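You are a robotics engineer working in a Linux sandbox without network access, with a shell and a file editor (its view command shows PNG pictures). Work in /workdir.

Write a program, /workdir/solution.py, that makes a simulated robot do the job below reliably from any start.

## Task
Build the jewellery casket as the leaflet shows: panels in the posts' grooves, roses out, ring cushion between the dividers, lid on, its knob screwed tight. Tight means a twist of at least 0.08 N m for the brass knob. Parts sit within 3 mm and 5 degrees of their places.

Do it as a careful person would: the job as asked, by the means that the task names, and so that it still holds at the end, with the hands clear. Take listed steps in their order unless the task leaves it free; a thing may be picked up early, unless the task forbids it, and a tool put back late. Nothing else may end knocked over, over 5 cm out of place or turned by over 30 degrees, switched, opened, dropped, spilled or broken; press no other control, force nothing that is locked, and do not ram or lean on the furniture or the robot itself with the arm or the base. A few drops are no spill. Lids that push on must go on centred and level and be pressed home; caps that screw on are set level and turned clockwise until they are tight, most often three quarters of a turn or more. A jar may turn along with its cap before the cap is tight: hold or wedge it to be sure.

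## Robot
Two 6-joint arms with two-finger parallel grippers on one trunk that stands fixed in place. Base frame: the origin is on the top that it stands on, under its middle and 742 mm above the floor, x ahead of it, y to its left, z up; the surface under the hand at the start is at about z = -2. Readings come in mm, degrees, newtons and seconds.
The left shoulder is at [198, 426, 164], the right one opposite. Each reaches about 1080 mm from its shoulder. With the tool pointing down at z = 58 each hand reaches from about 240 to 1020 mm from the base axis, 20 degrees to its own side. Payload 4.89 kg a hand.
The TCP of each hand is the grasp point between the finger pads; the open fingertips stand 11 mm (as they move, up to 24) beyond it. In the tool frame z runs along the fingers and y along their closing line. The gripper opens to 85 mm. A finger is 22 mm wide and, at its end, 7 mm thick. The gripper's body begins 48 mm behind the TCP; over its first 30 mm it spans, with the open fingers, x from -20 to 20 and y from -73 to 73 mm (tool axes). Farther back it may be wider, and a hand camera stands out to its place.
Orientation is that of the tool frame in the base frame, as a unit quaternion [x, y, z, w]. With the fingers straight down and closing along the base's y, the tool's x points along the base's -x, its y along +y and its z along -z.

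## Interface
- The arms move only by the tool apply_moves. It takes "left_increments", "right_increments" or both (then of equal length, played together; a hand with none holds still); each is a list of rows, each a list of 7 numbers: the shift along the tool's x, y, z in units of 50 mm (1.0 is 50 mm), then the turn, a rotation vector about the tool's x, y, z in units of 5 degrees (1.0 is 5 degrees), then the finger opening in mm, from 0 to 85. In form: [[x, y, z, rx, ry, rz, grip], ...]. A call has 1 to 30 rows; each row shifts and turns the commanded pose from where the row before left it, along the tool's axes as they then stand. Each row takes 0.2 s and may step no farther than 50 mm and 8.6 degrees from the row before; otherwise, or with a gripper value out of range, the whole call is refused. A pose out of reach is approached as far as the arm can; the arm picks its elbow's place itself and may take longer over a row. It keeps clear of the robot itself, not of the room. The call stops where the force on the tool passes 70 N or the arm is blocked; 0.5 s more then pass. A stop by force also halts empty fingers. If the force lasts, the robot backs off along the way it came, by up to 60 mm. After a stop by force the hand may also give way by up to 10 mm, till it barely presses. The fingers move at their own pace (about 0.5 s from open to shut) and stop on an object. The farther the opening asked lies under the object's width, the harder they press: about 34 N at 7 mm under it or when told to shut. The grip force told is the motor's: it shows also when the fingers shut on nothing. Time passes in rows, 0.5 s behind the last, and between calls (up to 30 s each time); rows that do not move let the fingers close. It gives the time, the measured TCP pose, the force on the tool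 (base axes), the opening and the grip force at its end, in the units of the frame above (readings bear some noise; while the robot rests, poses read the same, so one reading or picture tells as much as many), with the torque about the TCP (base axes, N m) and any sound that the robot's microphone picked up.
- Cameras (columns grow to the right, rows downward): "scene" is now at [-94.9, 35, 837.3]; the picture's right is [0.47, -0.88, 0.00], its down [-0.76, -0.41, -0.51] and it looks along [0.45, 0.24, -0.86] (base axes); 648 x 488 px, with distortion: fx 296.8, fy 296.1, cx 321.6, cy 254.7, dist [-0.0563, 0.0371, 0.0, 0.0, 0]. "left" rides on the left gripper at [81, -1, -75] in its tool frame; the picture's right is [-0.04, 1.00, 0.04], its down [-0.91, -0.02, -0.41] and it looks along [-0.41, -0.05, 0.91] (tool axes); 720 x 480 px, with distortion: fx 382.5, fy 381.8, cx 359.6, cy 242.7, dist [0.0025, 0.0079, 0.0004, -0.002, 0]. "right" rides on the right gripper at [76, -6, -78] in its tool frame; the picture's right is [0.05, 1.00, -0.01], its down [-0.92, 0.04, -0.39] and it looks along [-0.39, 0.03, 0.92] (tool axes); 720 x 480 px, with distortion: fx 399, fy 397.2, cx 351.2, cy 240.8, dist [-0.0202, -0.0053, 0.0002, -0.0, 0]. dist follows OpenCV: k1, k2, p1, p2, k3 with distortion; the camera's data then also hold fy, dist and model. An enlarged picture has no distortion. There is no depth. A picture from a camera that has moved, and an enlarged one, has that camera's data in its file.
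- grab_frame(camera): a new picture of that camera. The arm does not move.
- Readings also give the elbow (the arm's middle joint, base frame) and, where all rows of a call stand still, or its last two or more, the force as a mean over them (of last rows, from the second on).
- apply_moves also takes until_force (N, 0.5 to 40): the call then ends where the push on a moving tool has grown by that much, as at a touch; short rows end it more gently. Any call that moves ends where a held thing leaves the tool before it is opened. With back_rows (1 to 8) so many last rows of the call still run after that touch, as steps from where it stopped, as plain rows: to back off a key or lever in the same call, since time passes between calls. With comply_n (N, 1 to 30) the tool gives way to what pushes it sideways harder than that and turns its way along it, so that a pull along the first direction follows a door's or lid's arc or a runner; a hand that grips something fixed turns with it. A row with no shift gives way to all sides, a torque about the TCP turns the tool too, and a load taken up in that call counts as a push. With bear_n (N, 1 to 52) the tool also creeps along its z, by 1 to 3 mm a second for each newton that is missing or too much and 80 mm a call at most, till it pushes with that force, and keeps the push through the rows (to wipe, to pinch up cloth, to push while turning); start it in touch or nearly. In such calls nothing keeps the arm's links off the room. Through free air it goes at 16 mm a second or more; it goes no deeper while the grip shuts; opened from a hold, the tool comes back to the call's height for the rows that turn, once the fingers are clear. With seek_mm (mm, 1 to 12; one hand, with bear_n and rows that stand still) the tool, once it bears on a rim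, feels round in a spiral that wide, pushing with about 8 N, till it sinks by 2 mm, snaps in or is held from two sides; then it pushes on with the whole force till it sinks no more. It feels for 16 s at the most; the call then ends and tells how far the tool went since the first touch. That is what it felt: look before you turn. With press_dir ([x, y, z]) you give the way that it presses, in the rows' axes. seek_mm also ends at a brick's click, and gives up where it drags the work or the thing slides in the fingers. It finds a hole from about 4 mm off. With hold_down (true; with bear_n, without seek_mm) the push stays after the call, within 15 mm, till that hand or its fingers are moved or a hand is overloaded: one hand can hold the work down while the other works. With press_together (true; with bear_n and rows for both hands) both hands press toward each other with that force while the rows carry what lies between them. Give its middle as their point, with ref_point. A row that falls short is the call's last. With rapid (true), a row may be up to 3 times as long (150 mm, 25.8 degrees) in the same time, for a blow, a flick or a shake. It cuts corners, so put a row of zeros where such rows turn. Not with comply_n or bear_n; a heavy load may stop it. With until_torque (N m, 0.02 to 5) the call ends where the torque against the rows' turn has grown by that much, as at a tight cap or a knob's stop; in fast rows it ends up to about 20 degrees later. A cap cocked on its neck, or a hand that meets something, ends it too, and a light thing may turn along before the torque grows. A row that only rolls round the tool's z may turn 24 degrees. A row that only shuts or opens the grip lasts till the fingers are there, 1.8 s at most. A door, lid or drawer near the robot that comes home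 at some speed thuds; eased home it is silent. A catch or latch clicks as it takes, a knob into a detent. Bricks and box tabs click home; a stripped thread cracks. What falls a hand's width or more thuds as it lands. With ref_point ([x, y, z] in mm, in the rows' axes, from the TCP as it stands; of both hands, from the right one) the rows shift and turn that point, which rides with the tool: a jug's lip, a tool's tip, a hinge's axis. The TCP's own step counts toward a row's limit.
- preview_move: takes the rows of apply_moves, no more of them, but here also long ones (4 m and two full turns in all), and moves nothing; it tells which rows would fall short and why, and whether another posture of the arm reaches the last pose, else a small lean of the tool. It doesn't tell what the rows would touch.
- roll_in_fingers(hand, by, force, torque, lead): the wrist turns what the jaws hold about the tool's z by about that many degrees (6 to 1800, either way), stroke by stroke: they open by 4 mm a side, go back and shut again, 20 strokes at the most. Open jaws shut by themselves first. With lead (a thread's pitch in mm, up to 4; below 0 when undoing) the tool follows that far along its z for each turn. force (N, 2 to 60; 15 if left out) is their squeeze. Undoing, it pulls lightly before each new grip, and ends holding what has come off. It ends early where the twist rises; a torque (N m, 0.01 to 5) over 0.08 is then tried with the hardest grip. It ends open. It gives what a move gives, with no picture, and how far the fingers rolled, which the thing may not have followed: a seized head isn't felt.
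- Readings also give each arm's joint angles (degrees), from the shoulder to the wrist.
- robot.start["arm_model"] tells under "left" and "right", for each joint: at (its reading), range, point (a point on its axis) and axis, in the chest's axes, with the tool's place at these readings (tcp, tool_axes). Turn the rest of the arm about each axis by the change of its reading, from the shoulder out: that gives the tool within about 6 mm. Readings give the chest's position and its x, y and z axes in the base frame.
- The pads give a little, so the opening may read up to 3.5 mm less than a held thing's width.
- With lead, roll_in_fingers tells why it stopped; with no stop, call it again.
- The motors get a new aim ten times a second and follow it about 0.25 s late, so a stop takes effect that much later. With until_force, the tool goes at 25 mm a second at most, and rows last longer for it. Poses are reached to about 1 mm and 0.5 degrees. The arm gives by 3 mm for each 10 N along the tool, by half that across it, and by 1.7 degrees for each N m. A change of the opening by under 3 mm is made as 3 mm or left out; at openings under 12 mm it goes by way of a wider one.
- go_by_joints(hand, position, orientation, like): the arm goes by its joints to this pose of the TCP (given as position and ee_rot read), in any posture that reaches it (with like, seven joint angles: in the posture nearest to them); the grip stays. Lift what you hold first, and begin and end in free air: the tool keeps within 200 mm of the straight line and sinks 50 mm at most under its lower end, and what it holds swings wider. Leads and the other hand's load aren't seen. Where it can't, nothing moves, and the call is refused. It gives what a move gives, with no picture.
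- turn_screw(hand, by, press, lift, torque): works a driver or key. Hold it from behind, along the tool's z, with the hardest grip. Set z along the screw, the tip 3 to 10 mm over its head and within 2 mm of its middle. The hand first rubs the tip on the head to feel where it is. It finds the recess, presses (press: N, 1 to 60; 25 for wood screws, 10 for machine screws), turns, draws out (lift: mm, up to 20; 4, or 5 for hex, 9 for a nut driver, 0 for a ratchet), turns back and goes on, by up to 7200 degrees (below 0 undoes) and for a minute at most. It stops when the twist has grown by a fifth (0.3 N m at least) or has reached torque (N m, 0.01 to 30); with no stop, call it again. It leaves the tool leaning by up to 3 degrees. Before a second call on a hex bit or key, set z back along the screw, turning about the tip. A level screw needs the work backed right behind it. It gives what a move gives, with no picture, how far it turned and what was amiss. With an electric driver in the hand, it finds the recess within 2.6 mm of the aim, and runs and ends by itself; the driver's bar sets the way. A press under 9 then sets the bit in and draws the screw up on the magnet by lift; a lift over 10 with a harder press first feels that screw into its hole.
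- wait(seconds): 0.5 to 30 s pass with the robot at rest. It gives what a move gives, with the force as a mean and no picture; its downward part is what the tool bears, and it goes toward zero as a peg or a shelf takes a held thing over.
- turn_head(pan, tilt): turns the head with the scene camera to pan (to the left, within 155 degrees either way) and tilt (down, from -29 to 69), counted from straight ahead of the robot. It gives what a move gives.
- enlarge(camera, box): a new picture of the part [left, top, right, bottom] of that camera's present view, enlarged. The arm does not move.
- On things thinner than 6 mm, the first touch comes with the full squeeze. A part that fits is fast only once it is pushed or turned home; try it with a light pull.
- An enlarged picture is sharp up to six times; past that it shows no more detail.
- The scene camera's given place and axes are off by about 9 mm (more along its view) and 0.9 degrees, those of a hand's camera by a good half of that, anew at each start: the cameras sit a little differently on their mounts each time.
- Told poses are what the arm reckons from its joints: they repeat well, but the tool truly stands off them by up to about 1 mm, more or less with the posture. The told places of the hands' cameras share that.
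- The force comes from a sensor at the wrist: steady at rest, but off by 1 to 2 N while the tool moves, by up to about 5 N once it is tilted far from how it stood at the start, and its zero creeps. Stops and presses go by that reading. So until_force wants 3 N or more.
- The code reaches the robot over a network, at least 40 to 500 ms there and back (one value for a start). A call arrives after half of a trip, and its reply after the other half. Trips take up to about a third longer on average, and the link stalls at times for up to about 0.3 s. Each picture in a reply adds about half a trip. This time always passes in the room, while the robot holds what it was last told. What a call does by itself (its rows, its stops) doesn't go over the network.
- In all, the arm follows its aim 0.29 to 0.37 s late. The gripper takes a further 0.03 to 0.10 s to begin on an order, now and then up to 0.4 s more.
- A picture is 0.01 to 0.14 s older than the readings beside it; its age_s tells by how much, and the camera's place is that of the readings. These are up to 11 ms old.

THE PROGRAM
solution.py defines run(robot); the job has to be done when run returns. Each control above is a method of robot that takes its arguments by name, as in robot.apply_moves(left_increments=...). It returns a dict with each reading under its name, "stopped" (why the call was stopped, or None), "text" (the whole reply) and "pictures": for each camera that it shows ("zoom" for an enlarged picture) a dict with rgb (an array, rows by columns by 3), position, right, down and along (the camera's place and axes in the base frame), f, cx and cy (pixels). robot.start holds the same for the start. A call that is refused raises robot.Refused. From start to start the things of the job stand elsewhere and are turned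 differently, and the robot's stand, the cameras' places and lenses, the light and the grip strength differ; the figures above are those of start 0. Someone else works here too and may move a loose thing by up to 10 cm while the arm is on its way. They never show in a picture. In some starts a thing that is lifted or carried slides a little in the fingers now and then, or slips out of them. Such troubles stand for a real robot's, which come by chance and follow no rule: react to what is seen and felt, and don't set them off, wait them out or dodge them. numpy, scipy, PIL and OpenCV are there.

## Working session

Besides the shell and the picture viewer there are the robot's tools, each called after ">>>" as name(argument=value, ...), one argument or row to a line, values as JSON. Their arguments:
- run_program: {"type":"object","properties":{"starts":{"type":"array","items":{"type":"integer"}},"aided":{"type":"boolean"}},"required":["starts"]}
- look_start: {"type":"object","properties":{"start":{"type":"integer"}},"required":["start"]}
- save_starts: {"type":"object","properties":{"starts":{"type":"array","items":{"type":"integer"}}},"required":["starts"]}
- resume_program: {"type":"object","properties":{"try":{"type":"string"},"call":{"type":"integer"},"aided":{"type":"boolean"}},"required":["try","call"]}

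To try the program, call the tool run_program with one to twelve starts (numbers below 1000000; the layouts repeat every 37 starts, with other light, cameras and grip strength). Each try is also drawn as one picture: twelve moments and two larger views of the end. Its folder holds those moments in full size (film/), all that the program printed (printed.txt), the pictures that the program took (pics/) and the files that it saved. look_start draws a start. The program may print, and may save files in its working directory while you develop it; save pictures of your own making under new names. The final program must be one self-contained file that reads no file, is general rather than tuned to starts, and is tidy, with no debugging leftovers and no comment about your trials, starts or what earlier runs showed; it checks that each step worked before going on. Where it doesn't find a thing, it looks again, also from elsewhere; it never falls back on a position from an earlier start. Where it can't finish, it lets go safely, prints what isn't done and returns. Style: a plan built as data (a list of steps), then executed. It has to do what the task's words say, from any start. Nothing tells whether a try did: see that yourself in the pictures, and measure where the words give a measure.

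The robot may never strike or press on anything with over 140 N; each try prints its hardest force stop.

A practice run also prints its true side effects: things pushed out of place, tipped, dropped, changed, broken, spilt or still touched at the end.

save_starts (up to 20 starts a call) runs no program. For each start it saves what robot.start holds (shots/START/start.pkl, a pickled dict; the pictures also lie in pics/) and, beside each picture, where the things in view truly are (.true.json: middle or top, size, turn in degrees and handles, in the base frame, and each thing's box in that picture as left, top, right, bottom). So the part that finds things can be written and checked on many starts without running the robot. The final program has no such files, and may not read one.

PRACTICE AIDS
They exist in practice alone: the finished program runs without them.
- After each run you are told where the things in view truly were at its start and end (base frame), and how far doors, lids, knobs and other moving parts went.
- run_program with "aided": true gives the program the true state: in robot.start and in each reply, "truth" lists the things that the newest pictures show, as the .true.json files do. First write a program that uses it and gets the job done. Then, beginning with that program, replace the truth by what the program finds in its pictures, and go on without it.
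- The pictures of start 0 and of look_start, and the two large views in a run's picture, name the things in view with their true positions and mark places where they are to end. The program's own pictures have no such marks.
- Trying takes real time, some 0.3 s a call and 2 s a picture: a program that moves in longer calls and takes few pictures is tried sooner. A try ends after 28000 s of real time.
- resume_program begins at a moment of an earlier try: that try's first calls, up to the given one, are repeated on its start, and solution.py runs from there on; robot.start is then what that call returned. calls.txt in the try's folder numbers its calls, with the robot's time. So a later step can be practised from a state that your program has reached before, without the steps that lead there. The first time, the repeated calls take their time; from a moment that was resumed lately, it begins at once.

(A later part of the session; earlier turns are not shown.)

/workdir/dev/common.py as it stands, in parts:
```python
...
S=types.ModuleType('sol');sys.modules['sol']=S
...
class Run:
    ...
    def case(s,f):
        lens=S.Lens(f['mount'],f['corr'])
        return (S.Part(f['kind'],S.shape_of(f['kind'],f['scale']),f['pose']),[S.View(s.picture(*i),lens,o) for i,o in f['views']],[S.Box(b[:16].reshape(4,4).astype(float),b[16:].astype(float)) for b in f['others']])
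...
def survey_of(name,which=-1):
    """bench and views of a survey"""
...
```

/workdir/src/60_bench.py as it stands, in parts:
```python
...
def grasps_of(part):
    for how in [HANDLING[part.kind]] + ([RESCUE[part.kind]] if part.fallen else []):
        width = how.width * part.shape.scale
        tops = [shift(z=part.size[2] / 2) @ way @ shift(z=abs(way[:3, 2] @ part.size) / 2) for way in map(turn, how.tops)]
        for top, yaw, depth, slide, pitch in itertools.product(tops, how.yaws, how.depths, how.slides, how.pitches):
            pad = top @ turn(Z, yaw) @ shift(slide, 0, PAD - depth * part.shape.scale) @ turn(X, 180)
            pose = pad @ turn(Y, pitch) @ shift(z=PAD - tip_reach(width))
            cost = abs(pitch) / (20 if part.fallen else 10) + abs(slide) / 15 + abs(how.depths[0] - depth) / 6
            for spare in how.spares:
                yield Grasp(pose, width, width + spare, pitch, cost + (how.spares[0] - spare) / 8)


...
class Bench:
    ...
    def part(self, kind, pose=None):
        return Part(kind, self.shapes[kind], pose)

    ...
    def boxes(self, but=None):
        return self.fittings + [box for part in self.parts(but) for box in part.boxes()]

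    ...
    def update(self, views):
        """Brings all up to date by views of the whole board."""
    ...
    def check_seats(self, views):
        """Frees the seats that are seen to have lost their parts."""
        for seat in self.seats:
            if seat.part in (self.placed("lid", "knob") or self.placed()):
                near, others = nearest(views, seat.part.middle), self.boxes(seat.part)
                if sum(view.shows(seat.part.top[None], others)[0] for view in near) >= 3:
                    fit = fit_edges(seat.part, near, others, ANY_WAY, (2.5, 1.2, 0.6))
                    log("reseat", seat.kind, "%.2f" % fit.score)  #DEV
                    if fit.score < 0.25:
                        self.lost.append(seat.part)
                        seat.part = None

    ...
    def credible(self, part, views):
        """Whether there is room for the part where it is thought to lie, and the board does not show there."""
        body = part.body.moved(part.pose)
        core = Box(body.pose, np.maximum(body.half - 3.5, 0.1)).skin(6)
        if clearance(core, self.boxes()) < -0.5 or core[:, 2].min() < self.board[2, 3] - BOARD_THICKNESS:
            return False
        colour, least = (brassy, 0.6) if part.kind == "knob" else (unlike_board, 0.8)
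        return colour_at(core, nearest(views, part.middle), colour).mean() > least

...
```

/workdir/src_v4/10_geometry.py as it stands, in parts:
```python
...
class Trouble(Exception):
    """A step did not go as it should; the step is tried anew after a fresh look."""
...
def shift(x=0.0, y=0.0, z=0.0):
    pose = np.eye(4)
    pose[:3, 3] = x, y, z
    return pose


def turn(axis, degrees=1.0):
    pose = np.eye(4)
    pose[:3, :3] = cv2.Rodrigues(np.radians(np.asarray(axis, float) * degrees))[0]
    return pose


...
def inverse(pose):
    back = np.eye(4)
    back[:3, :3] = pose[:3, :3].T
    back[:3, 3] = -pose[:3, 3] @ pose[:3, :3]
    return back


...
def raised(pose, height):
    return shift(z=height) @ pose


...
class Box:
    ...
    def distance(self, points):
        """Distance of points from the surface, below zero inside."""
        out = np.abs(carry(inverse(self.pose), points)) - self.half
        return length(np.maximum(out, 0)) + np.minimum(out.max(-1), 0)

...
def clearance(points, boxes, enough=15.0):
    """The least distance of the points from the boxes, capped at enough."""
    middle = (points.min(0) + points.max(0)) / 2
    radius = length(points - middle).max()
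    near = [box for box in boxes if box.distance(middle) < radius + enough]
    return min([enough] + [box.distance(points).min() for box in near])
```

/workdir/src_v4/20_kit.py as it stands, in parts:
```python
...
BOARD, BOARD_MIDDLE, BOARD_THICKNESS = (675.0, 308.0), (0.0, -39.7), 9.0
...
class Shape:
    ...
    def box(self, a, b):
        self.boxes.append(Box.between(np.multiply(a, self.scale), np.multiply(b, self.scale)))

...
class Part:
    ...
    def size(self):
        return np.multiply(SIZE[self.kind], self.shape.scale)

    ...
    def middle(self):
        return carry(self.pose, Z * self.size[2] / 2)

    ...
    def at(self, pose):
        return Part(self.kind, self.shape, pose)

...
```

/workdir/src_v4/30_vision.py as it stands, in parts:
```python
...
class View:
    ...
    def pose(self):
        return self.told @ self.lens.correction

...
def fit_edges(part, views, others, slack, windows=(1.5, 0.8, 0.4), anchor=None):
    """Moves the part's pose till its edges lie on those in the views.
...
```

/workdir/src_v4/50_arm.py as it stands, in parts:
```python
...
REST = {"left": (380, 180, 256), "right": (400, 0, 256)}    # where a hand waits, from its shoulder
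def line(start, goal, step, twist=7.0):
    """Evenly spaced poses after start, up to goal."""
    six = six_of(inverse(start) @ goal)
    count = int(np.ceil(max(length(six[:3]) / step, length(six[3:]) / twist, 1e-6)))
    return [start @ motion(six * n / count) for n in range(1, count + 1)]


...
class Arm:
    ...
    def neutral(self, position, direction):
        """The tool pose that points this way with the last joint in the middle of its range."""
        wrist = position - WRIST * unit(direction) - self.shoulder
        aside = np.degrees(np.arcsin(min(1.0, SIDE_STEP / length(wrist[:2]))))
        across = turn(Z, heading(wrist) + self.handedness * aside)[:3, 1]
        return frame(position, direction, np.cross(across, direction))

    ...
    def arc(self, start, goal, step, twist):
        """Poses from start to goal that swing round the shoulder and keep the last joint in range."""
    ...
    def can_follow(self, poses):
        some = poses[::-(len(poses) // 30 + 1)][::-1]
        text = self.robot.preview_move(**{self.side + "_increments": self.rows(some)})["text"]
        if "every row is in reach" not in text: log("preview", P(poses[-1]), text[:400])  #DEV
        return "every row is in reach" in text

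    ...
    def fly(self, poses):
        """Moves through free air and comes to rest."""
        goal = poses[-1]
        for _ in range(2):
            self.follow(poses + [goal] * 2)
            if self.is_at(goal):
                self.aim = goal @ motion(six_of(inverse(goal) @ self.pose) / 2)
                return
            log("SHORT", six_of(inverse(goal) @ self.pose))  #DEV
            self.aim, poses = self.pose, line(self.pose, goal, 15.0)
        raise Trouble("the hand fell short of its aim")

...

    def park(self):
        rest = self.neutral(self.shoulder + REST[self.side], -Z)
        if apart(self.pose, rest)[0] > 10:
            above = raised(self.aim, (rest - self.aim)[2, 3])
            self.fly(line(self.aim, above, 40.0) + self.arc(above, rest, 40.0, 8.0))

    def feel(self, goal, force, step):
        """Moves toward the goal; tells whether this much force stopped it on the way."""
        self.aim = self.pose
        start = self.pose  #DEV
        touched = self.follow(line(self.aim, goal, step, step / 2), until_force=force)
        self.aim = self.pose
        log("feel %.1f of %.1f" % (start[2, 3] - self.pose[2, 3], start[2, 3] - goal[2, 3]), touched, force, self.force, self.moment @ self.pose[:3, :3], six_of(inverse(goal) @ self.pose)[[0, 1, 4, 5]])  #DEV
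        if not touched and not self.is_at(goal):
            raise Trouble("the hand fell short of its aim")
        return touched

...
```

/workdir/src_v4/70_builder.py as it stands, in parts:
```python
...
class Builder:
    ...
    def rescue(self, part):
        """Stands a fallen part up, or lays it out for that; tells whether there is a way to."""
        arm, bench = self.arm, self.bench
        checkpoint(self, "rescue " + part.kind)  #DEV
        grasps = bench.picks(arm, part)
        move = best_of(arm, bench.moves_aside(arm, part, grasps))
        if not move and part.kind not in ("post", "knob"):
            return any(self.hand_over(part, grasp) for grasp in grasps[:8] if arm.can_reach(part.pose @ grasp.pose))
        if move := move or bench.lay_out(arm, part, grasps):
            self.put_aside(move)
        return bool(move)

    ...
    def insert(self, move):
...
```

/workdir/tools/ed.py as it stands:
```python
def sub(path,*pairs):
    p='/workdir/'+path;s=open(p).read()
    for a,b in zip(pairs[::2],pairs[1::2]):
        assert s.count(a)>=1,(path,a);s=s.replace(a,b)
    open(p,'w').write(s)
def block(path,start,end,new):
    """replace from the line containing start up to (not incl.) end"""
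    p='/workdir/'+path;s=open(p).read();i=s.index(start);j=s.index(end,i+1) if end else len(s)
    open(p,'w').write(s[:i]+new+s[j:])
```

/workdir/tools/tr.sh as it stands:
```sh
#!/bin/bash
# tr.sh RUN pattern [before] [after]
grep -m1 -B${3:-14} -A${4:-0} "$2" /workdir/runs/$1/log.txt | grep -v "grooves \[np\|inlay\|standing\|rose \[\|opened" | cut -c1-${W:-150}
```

View /workdir/view/a.png

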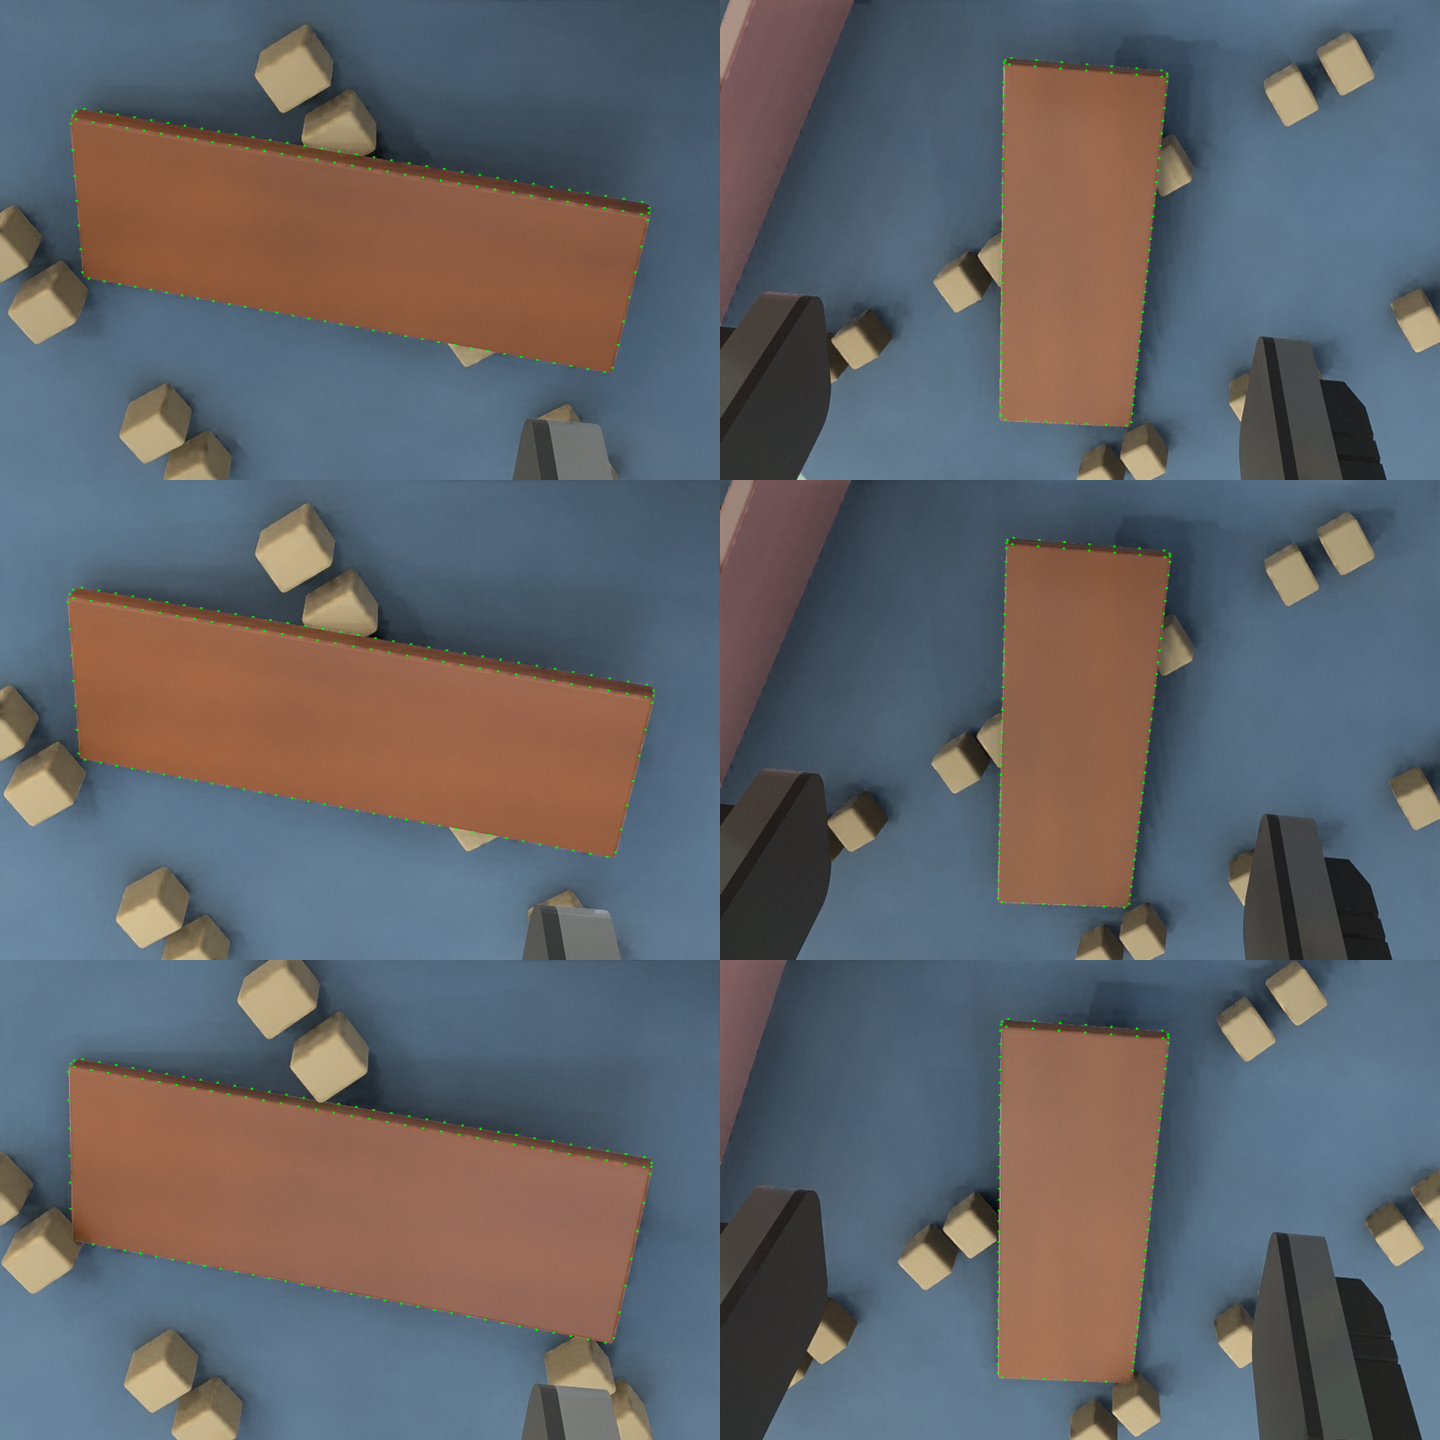

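```bash
cd /workdir/dev; python - <<'EOF'
from common import *
R=Run('018_start28')
for n in (983,984,985,986): print(n,R.rec[n][3]['text'][:500].replace('\n',' | '),R.rec[n][3]['right_position'],R.rec[n][3]['right_joint angles'],len(list(R.rec[n][2].values())[0]));print()
for f in R.fits:
    if f['n'] in (812,892,959) and f['kind']=='divider' and len(f['views'])==2:
        p,vs,o=R.case(f);m=S.shift(z=p.size[2]/2);out=[]
        for a in (-8,-4,0,4,8):
          for dy in (-2,0,2):
            g=S.fit_edges(p.at(p.pose@m@S.shift(y=dy)@S.turn(S.X,a)@S.inverse(m)),vs,o,S.ANY_WAY,(2.5,1.2,.6,.3));out.append((round(float(g.score),3),round(float(p.at(g.pose).tilt),1),round(float(p.at(g.pose).middle[2]),1)))
        print(sorted(out)[::-1])
EOF
```

```text
983 time: 1337.1 | left_position: [438.8, 599.6, 421.4] | left_ee_rot: [-0.374, 0.928, 0.001, 0.002] | left_ft_force: [-0.3, -0.3, -0.3] | left_mean force: [-0.3, -0.42, -0.27] | left_moment: [0.05, -0.06, 0.02] | left_gripper_width: 43.2 | left_finger_force: 0.1 | left_joint angles: [-44.0, -11.8, 0.0, 89.6, 78.0, 90.0, -0.2] | left_elbow: [2.1, 353.9, 580.0] | right_position: [147.3, 125.7, 87.9] | right_ee_rot: [0.813, -0.582, -0.001, -0.001] | right_ft_force: [0.2, 0.5, -0.6] | right_mean force: [0.11, 0.4, -0.92] | right_ [147.3, 125.7, 87.9] [66.8, 17.2, 0.0, 110.6, 127.9, 89.9, -41.9] 8

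984 time: 1339.0 | left_position: [438.8, 599.6, 421.4] | left_ee_rot: [-0.374, 0.928, 0.001, 0.002] | left_ft_force: [-0.1, -0.2, -0.2] | left_moment: [0.02, -0.02, 0.01] | left_gripper_width: 43.2 | left_finger_force: 0.0 | left_joint angles: [-44.0, -11.8, 0.0, 89.6, 78.0, 90.0, -0.2] | left_elbow: [2.1, 353.9, 580.0] | right_position: [146.4, 126.0, 281.4] | right_ee_rot: [0.813, -0.582, -0.001, -0.001] | right_ft_force: [-0.7, 0.4, -1.1] | right_moment: [-0.05, -0.12, 0.04] | right_gripper_width: 12.8 | right_finger_force [146.4, 126.0, 281.4] [66.9, 6.6, 0.0, 92.7, 99.4, 89.9, -41.8] 29

985 time: 1345.8 | left_position: [438.8, 599.6, 421.5] | left_ee_rot: [-0.374, 0.928, 0.001, 0.002] | left_ft_force: [-0.2, -0.6, -0.3] | left_moment: [0.09, -0.03, 0.01] | left_gripper_width: 43.2 | left_finger_force: 0.0 | left_joint angles: [-44.0, -11.8, 0.0, 89.6, 78.0, 90.0, -0.2] | left_elbow: [2.1, 353.9, 580.0] | right_position: [366.4, -253.5, 378.7] | right_ee_rot: [-0.169, 0.986, 0.001, -0.001] | right_ft_force: [-0.8, 1.3, -0.7] | right_moment: [-0.17, -0.11, 0.03] | right_gripper_width: 12.8 | right_finger_force [366.4, -253.5, 378.7] [5.8, -22.8, 0.0, 103.2, 80.4, 89.9, -13.7] 30

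986 time: 1349.5 | left_position: [438.9, 599.6, 421.4] | left_ee_rot: [-0.374, 0.928, 0.001, 0.002] | left_ft_force: [-0.1, -0.5, -0.3] | left_mean force: [-0.31, -0.45, -0.25] | left_moment: [0.07, -0.02, 0.01] | left_gripper_width: 43.2 | left_finger_force: 0.0 | left_joint angles: [-44.0, -11.8, 0.0, 89.6, 78.0, 90.0, -0.2] | left_elbow: [2.1, 353.9, 580.0] | right_position: [462.0, -418.9, 420.6] | right_ee_rot: [0.17, 0.985, 0.001, -0.003] | right_ft_force: [-0.3, 1.0, -0.4] | right_mean force: [-0.49, 0.78, -0.36] | rig [462.0, -418.9, 420.6] [-19.3, -13.9, 0.0, 91.2, 76.9, 90.0, 0.2] 15

[(0.904, 83.0, 12.3), (0.904, 83.0, 12.3), (0.904, 83.0, 12.3), (0.902, 83.0, 12.3), (0.902, 83.0, 12.3), (0.901, 83.0, 12.3), (0.9, 83.0, 12.3), (0.899, 83.0, 12.3), (0.899, 83.0, 12.3), (0.899, 83.0, 12.3), (0.898, 83.0, 12.3), (0.898, 83.0, 12.3), (0.898, 83.0, 12.3), (0.898, 83.0, 12.3), (0.632, 89.2, 10.5)]
[(0.924, 82.9, 12.7), (0.924, 82.9, 12.7), (0.924, 82.9, 12.6), (0.923, 82.9, 12.7), (0.923, 82.9, 12.7), (0.923, 82.9, 12.7), (0.923, 82.9, 12.7), (0.923, 82.9, 12.7), (0.923, 82.9, 12.7), (0.923, 82.9, 12.7), (0.923, 82.9, 12.7), (0.635, 88.7, 11.7), (0.632, 88.7, 11.7), (0.632, 88.7, 11.7), (0.632, 88.7, 11.7)]
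[(0.896, 89.6, 11.7), (0.896, 89.6, 11.7), (0.896, 89.6, 11.7), (0.896, 89.6, 11.7), (0.896, 89.6, 11.7), (0.896, 89.6, 11.7), (0.896, 89.6, 11.7), (0.896, 89.6, 11.7), (0.896, 89.6, 11.7), (0.896, 89.6, 11.7), (0.896, 89.6, 11.7), (0.896, 89.6, 11.7), (0.896, 89.6, 11.7), (0.896, 89.6, 11.7), (0.896, 89.6, 11.7)]
```

```bash
cd /workdir; for r in 7 17 32 35; do echo "== $r"; grep -A14 STOPPED runs/018_start$r/log.txt | grep -v "recheck.* 0\.[6-9][0-9] \[\|reseat\|match 0.[0-9]*$\|grooves\|rose\|PLAN\|opened\|TROUBLE" | cut -c1-150 | head -14; done; echo; tools/tr.sh 018_start20 TROUBLE 6 9; grep -h SHORT runs/018_*/log.txt
```

```text
== 7
[718 1004] STOPPED stopped in row 4 (left hand): the held thing left the tool; the commanded pose is now the measured one
[719 1006] gripped 25.2 [-0.7  1.4 -1.3]
[766 1050] ==== STEP 15 survey
[766 1050] track 0.69 [-0.37  0.11 -0.27  0.06 -0.04 -0.04]
== 17
[832 1157] STOPPED stopped in row 4 (left hand): the held thing left the tool; the commanded pose is now the measured one
[833 1159] gripped 13.9 [0.5 0.5 0.2]
[880 1201] ==== STEP 17 survey
[880 1201] track 0.64 [-0.07  0.07  0.09 -0.01  0.02  0.25]
[880 1201] survey ['knob']
[880 1201] ==== STEP 18 knob
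[889 1201] MOVE knob (204.5 182.7 -0.5 yaw -135.4 tilt 1.3) pitch 0 cost 1.4 (491.7 306.8 73.4 yaw -13.6 tilt 0.1) True
[895 1212] measure lid 0.77 0.74 [ 0.2   0.19 -0.05  0.09  0.1  -0.31] (491.7 307.6 58.4 yaw 46.8 tilt 0.4)
[895 1212] fitting -0.06 0.846 0.426 [-0.15 -0.15  0.03  0.03  0.93  0.76  0.76  0.93]
== 32
[738 1010] STOPPED stopped in row 7 (left hand): the held thing left the tool; the commanded pose is now the measured one
[738 1010] SOUND heard: thud
[739 1012] gripped 14.0 [-0.4  0.6  0.6]
[786 1052] ==== STEP 15 survey
[786 1052] track 0.67 [ 0.04  0.28  0.45 -0.01  0.01 -0.14]
[786 1052] survey ['knob']
[786 1052] ==== STEP 16 knob
[793 1052] MOVE knob (134.8 139.5 3.2 yaw -138.7 tilt 2.3) pitch 0 cost 1.7 (395.1 291.0 77.1 yaw -72.5 tilt 0.1) True
[799 1062] measure lid 0.83 0.81 [-0.11  0.21  0.09  0.15  0.13 -0.06] (395.2 290.9 62.1 yaw 47.7 tilt 0.3)
== 35
[287 434] STOPPED stopped in row 15 (left hand): the held thing left the tool; the commanded pose is now the measured one
[288 436] gripped 7.6 [-1.   0.9  0.5]
[335 488] ==== STEP 6 survey
[335 488] track 0.76 [-0.14  0.15 -0.02 -0.01  0.   -0.14]
[335 488] recheck post 0.21 [ 3.84 -6.42  1.35 -7.68 -4.35  3.1 ]
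--
[744 1186] STOPPED stopped in row 12 (left hand): the held thing left the tool; the commanded pose is now the measured one
[744 1186] SOUND heard: thud
[745 1187] gripped 0.0 [-0.6  0.5  0.8]
[793 1245] ==== STEP 16 survey
[793 1245] track 0.71 [ 0.35  0.04 -0.03 -0.01  0.04 -0.15]
[793 1245] recheck divider 0.08 [-5.65 -1.95  0.5  -4.    8.89  6.39]
[793 1245] standing divider match 0.42 fit 0.24 cover 0.95 (187.1 -74.3 6.4 yaw -49.8 tilt 0.0)
[793 1245] standing divider match 0.39 fit 0.21 cover 0.60 (179.5 -64.5 6.7 yaw -50.3 tilt 0.0)

[694 908] measure divider 0.79 0.73 [ 0.15  0.06  0.    0.01  0.01 -0.18] (387.6 272.8 24.2 yaw 140.6 tilt 0.6)
[694 908] measure divider 0.74 0.71 [-0.34 -0.12  0.    0.05 -0.01  0.13] (361.1 241.2 24.2 yaw -39.3 tilt 0.1)
[694 908] measure long panel 0.95 0.95 [-0.13 -0.16  0.01  0.03 -0.    0.14] (336.8 288.6 24.3 yaw 50.8 tilt 0.2)
[694 908] measure long panel 0.89 0.88 [ 0.02 -0.07 -0.01  0.02  0.01  0.17] (412.3 226.1 24.3 yaw -129.2 tilt 0.1)
[694 908] fitting -0.308 0.55 0.18 [-0.68 -0.19  0.14 -0.5   0.66  0.46  0.46  0.63]
[702 916] measure cushion 0.03 0.01 [-1.5  -0.95 -0.48  1.44  0.01 -1.05] (152.0 202.0 6.3 yaw -94.5 tilt 3.0)
[702 916] TROUBLE the cushion is not where it was thought to be
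[704 919] ==== PLAN 3 find the parts
[749 957] ==== STEP 15 survey
[749 957] plinth match 0.391
[749 957] track 0.79 [-0.22  0.08 -0.06  0.02  0.01 -0.03]
[749 957] recheck lid 0.92 [-0.06 -0.06 -0.09 -0.02 -0.12  0.02]
[749 957] recheck cushion 0.02 [ 0.11  0.79  0.02  0.73 -0.58 -1.21]
[749 957] recheck knob 0.72 [ 0.35 -0.11 -0.94  0.09  0.14 -1.5 ]
[984 1339] SHORT [ 478.45  409.27  138.4    -0.16   -0.12 -128.38]
```

```bash
cd /workdir && python - <<'EOF'
import sys; sys.path.insert(0,'/workdir/dev')
from common import *
R=Run('018_start28');print(R.rec[984][3]['text'][-420:], R.rec[984][3]['stopped'])
EOF
cat > /tmp/e7.py <<'EOF'
import sys; sys.path.insert(0,'/workdir/tools')
from ed import sub, block
sub('src/60_bench.py',
'''abs(how.depths[0] - depth) / 6''','''5 * abs(1 - depth / how.depths[0])''',
'''        if clearance(core, self.boxes()) < -0.5 or core[:, 2].min() < self.board[2, 3] - BOARD_THICKNESS:
''','''        room = np.min([box.distance(core) for box in self.boxes()], 0)
        if room.min() < -0.5 or np.median(room) < 1.2 or core[:, 2].min() < self.board[2, 3] - BOARD_THICKNESS:
''','if fit.score < 0.25:','if fit.score < 0.52:')
sub('src/50_arm.py','''            self.aim, poses = self.pose, line(self.pose, goal, 15.0)
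''','''            self.aim, poses = self.pose, line(self.pose, goal, 10.0)
            if len(poses) > 2:
                break
''')
block('src/50_arm.py','    def park','    def feel','''    def park(self):
        """Goes up as far as it can, and over to its resting place."""
        rest = self.neutral(self.shoulder + REST[self.side], -Z)
        for height in (rest[2, 3], 320, 240):
            above = raised(self.aim, height - self.aim[2, 3])
            path = line(self.aim, above, 40.0) + self.arc(above, rest, 40.0, 8.0)
            if self.can_follow(path):
                return self.fly(path)
        raise Trouble(f"the {self.side} hand finds no way back")

''')
sub('src/70_builder.py','''        if not move and part.kind not in ("post", "knob"):
''','''        if grasps and not move and part.kind not in ("post", "knob"):
            arm.park()
''')
EOF
python /tmp/e7.py; cd dev; python - <<'EOF'
from common import *
for w in (3,4):
    R,B,views=survey_of('018_start28',w)
    S.log=lambda *a: print('  ',*a) if a[0].split()[0] in('fallen',) else None
    B.update(views);print([(p.kind,p.middle.round()) for p in B.loose])
EOF
cd ..; python tools/build.py
```

```text
nt angles: [66.9, 6.6, 0.0, 92.7, 99.4, 89.9, -41.8]
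right_elbow: [72.9, -373.1, 586.0]
right hand out of reach, approached as far as the arm can: row 6 (row 6: the arm would meet the other arm; short by 28.0 mm and 0.0 degrees)
right joints allow a turn about the tool's z of: [210.0, -130.0]
chest position: [0.1, 0.1, 163.8]
chest axes: [[1.0, 0.0, 0.0], [0.0, 1.0, 0.0], [0.0, 0.0, 1.0]]
head pan, tilt: [22.8, 60.0] None
   fallen [('divider', 0.67, [528, 376, 13], 95)]
[('lid', array([281.,  58.,  16.])), ('cushion', array([203., 158.,  15.])), ('knob', array([109., 116.,  13.])), ('divider', array([528., 376.,  13.]))]
[('lid', array([281.,  58.,  16.])), ('cushion', array([203., 158.,  15.])), ('knob', array([109., 115.,  13.])), ('divider', array([528., 376.,  13.]))]
2196 lines
```

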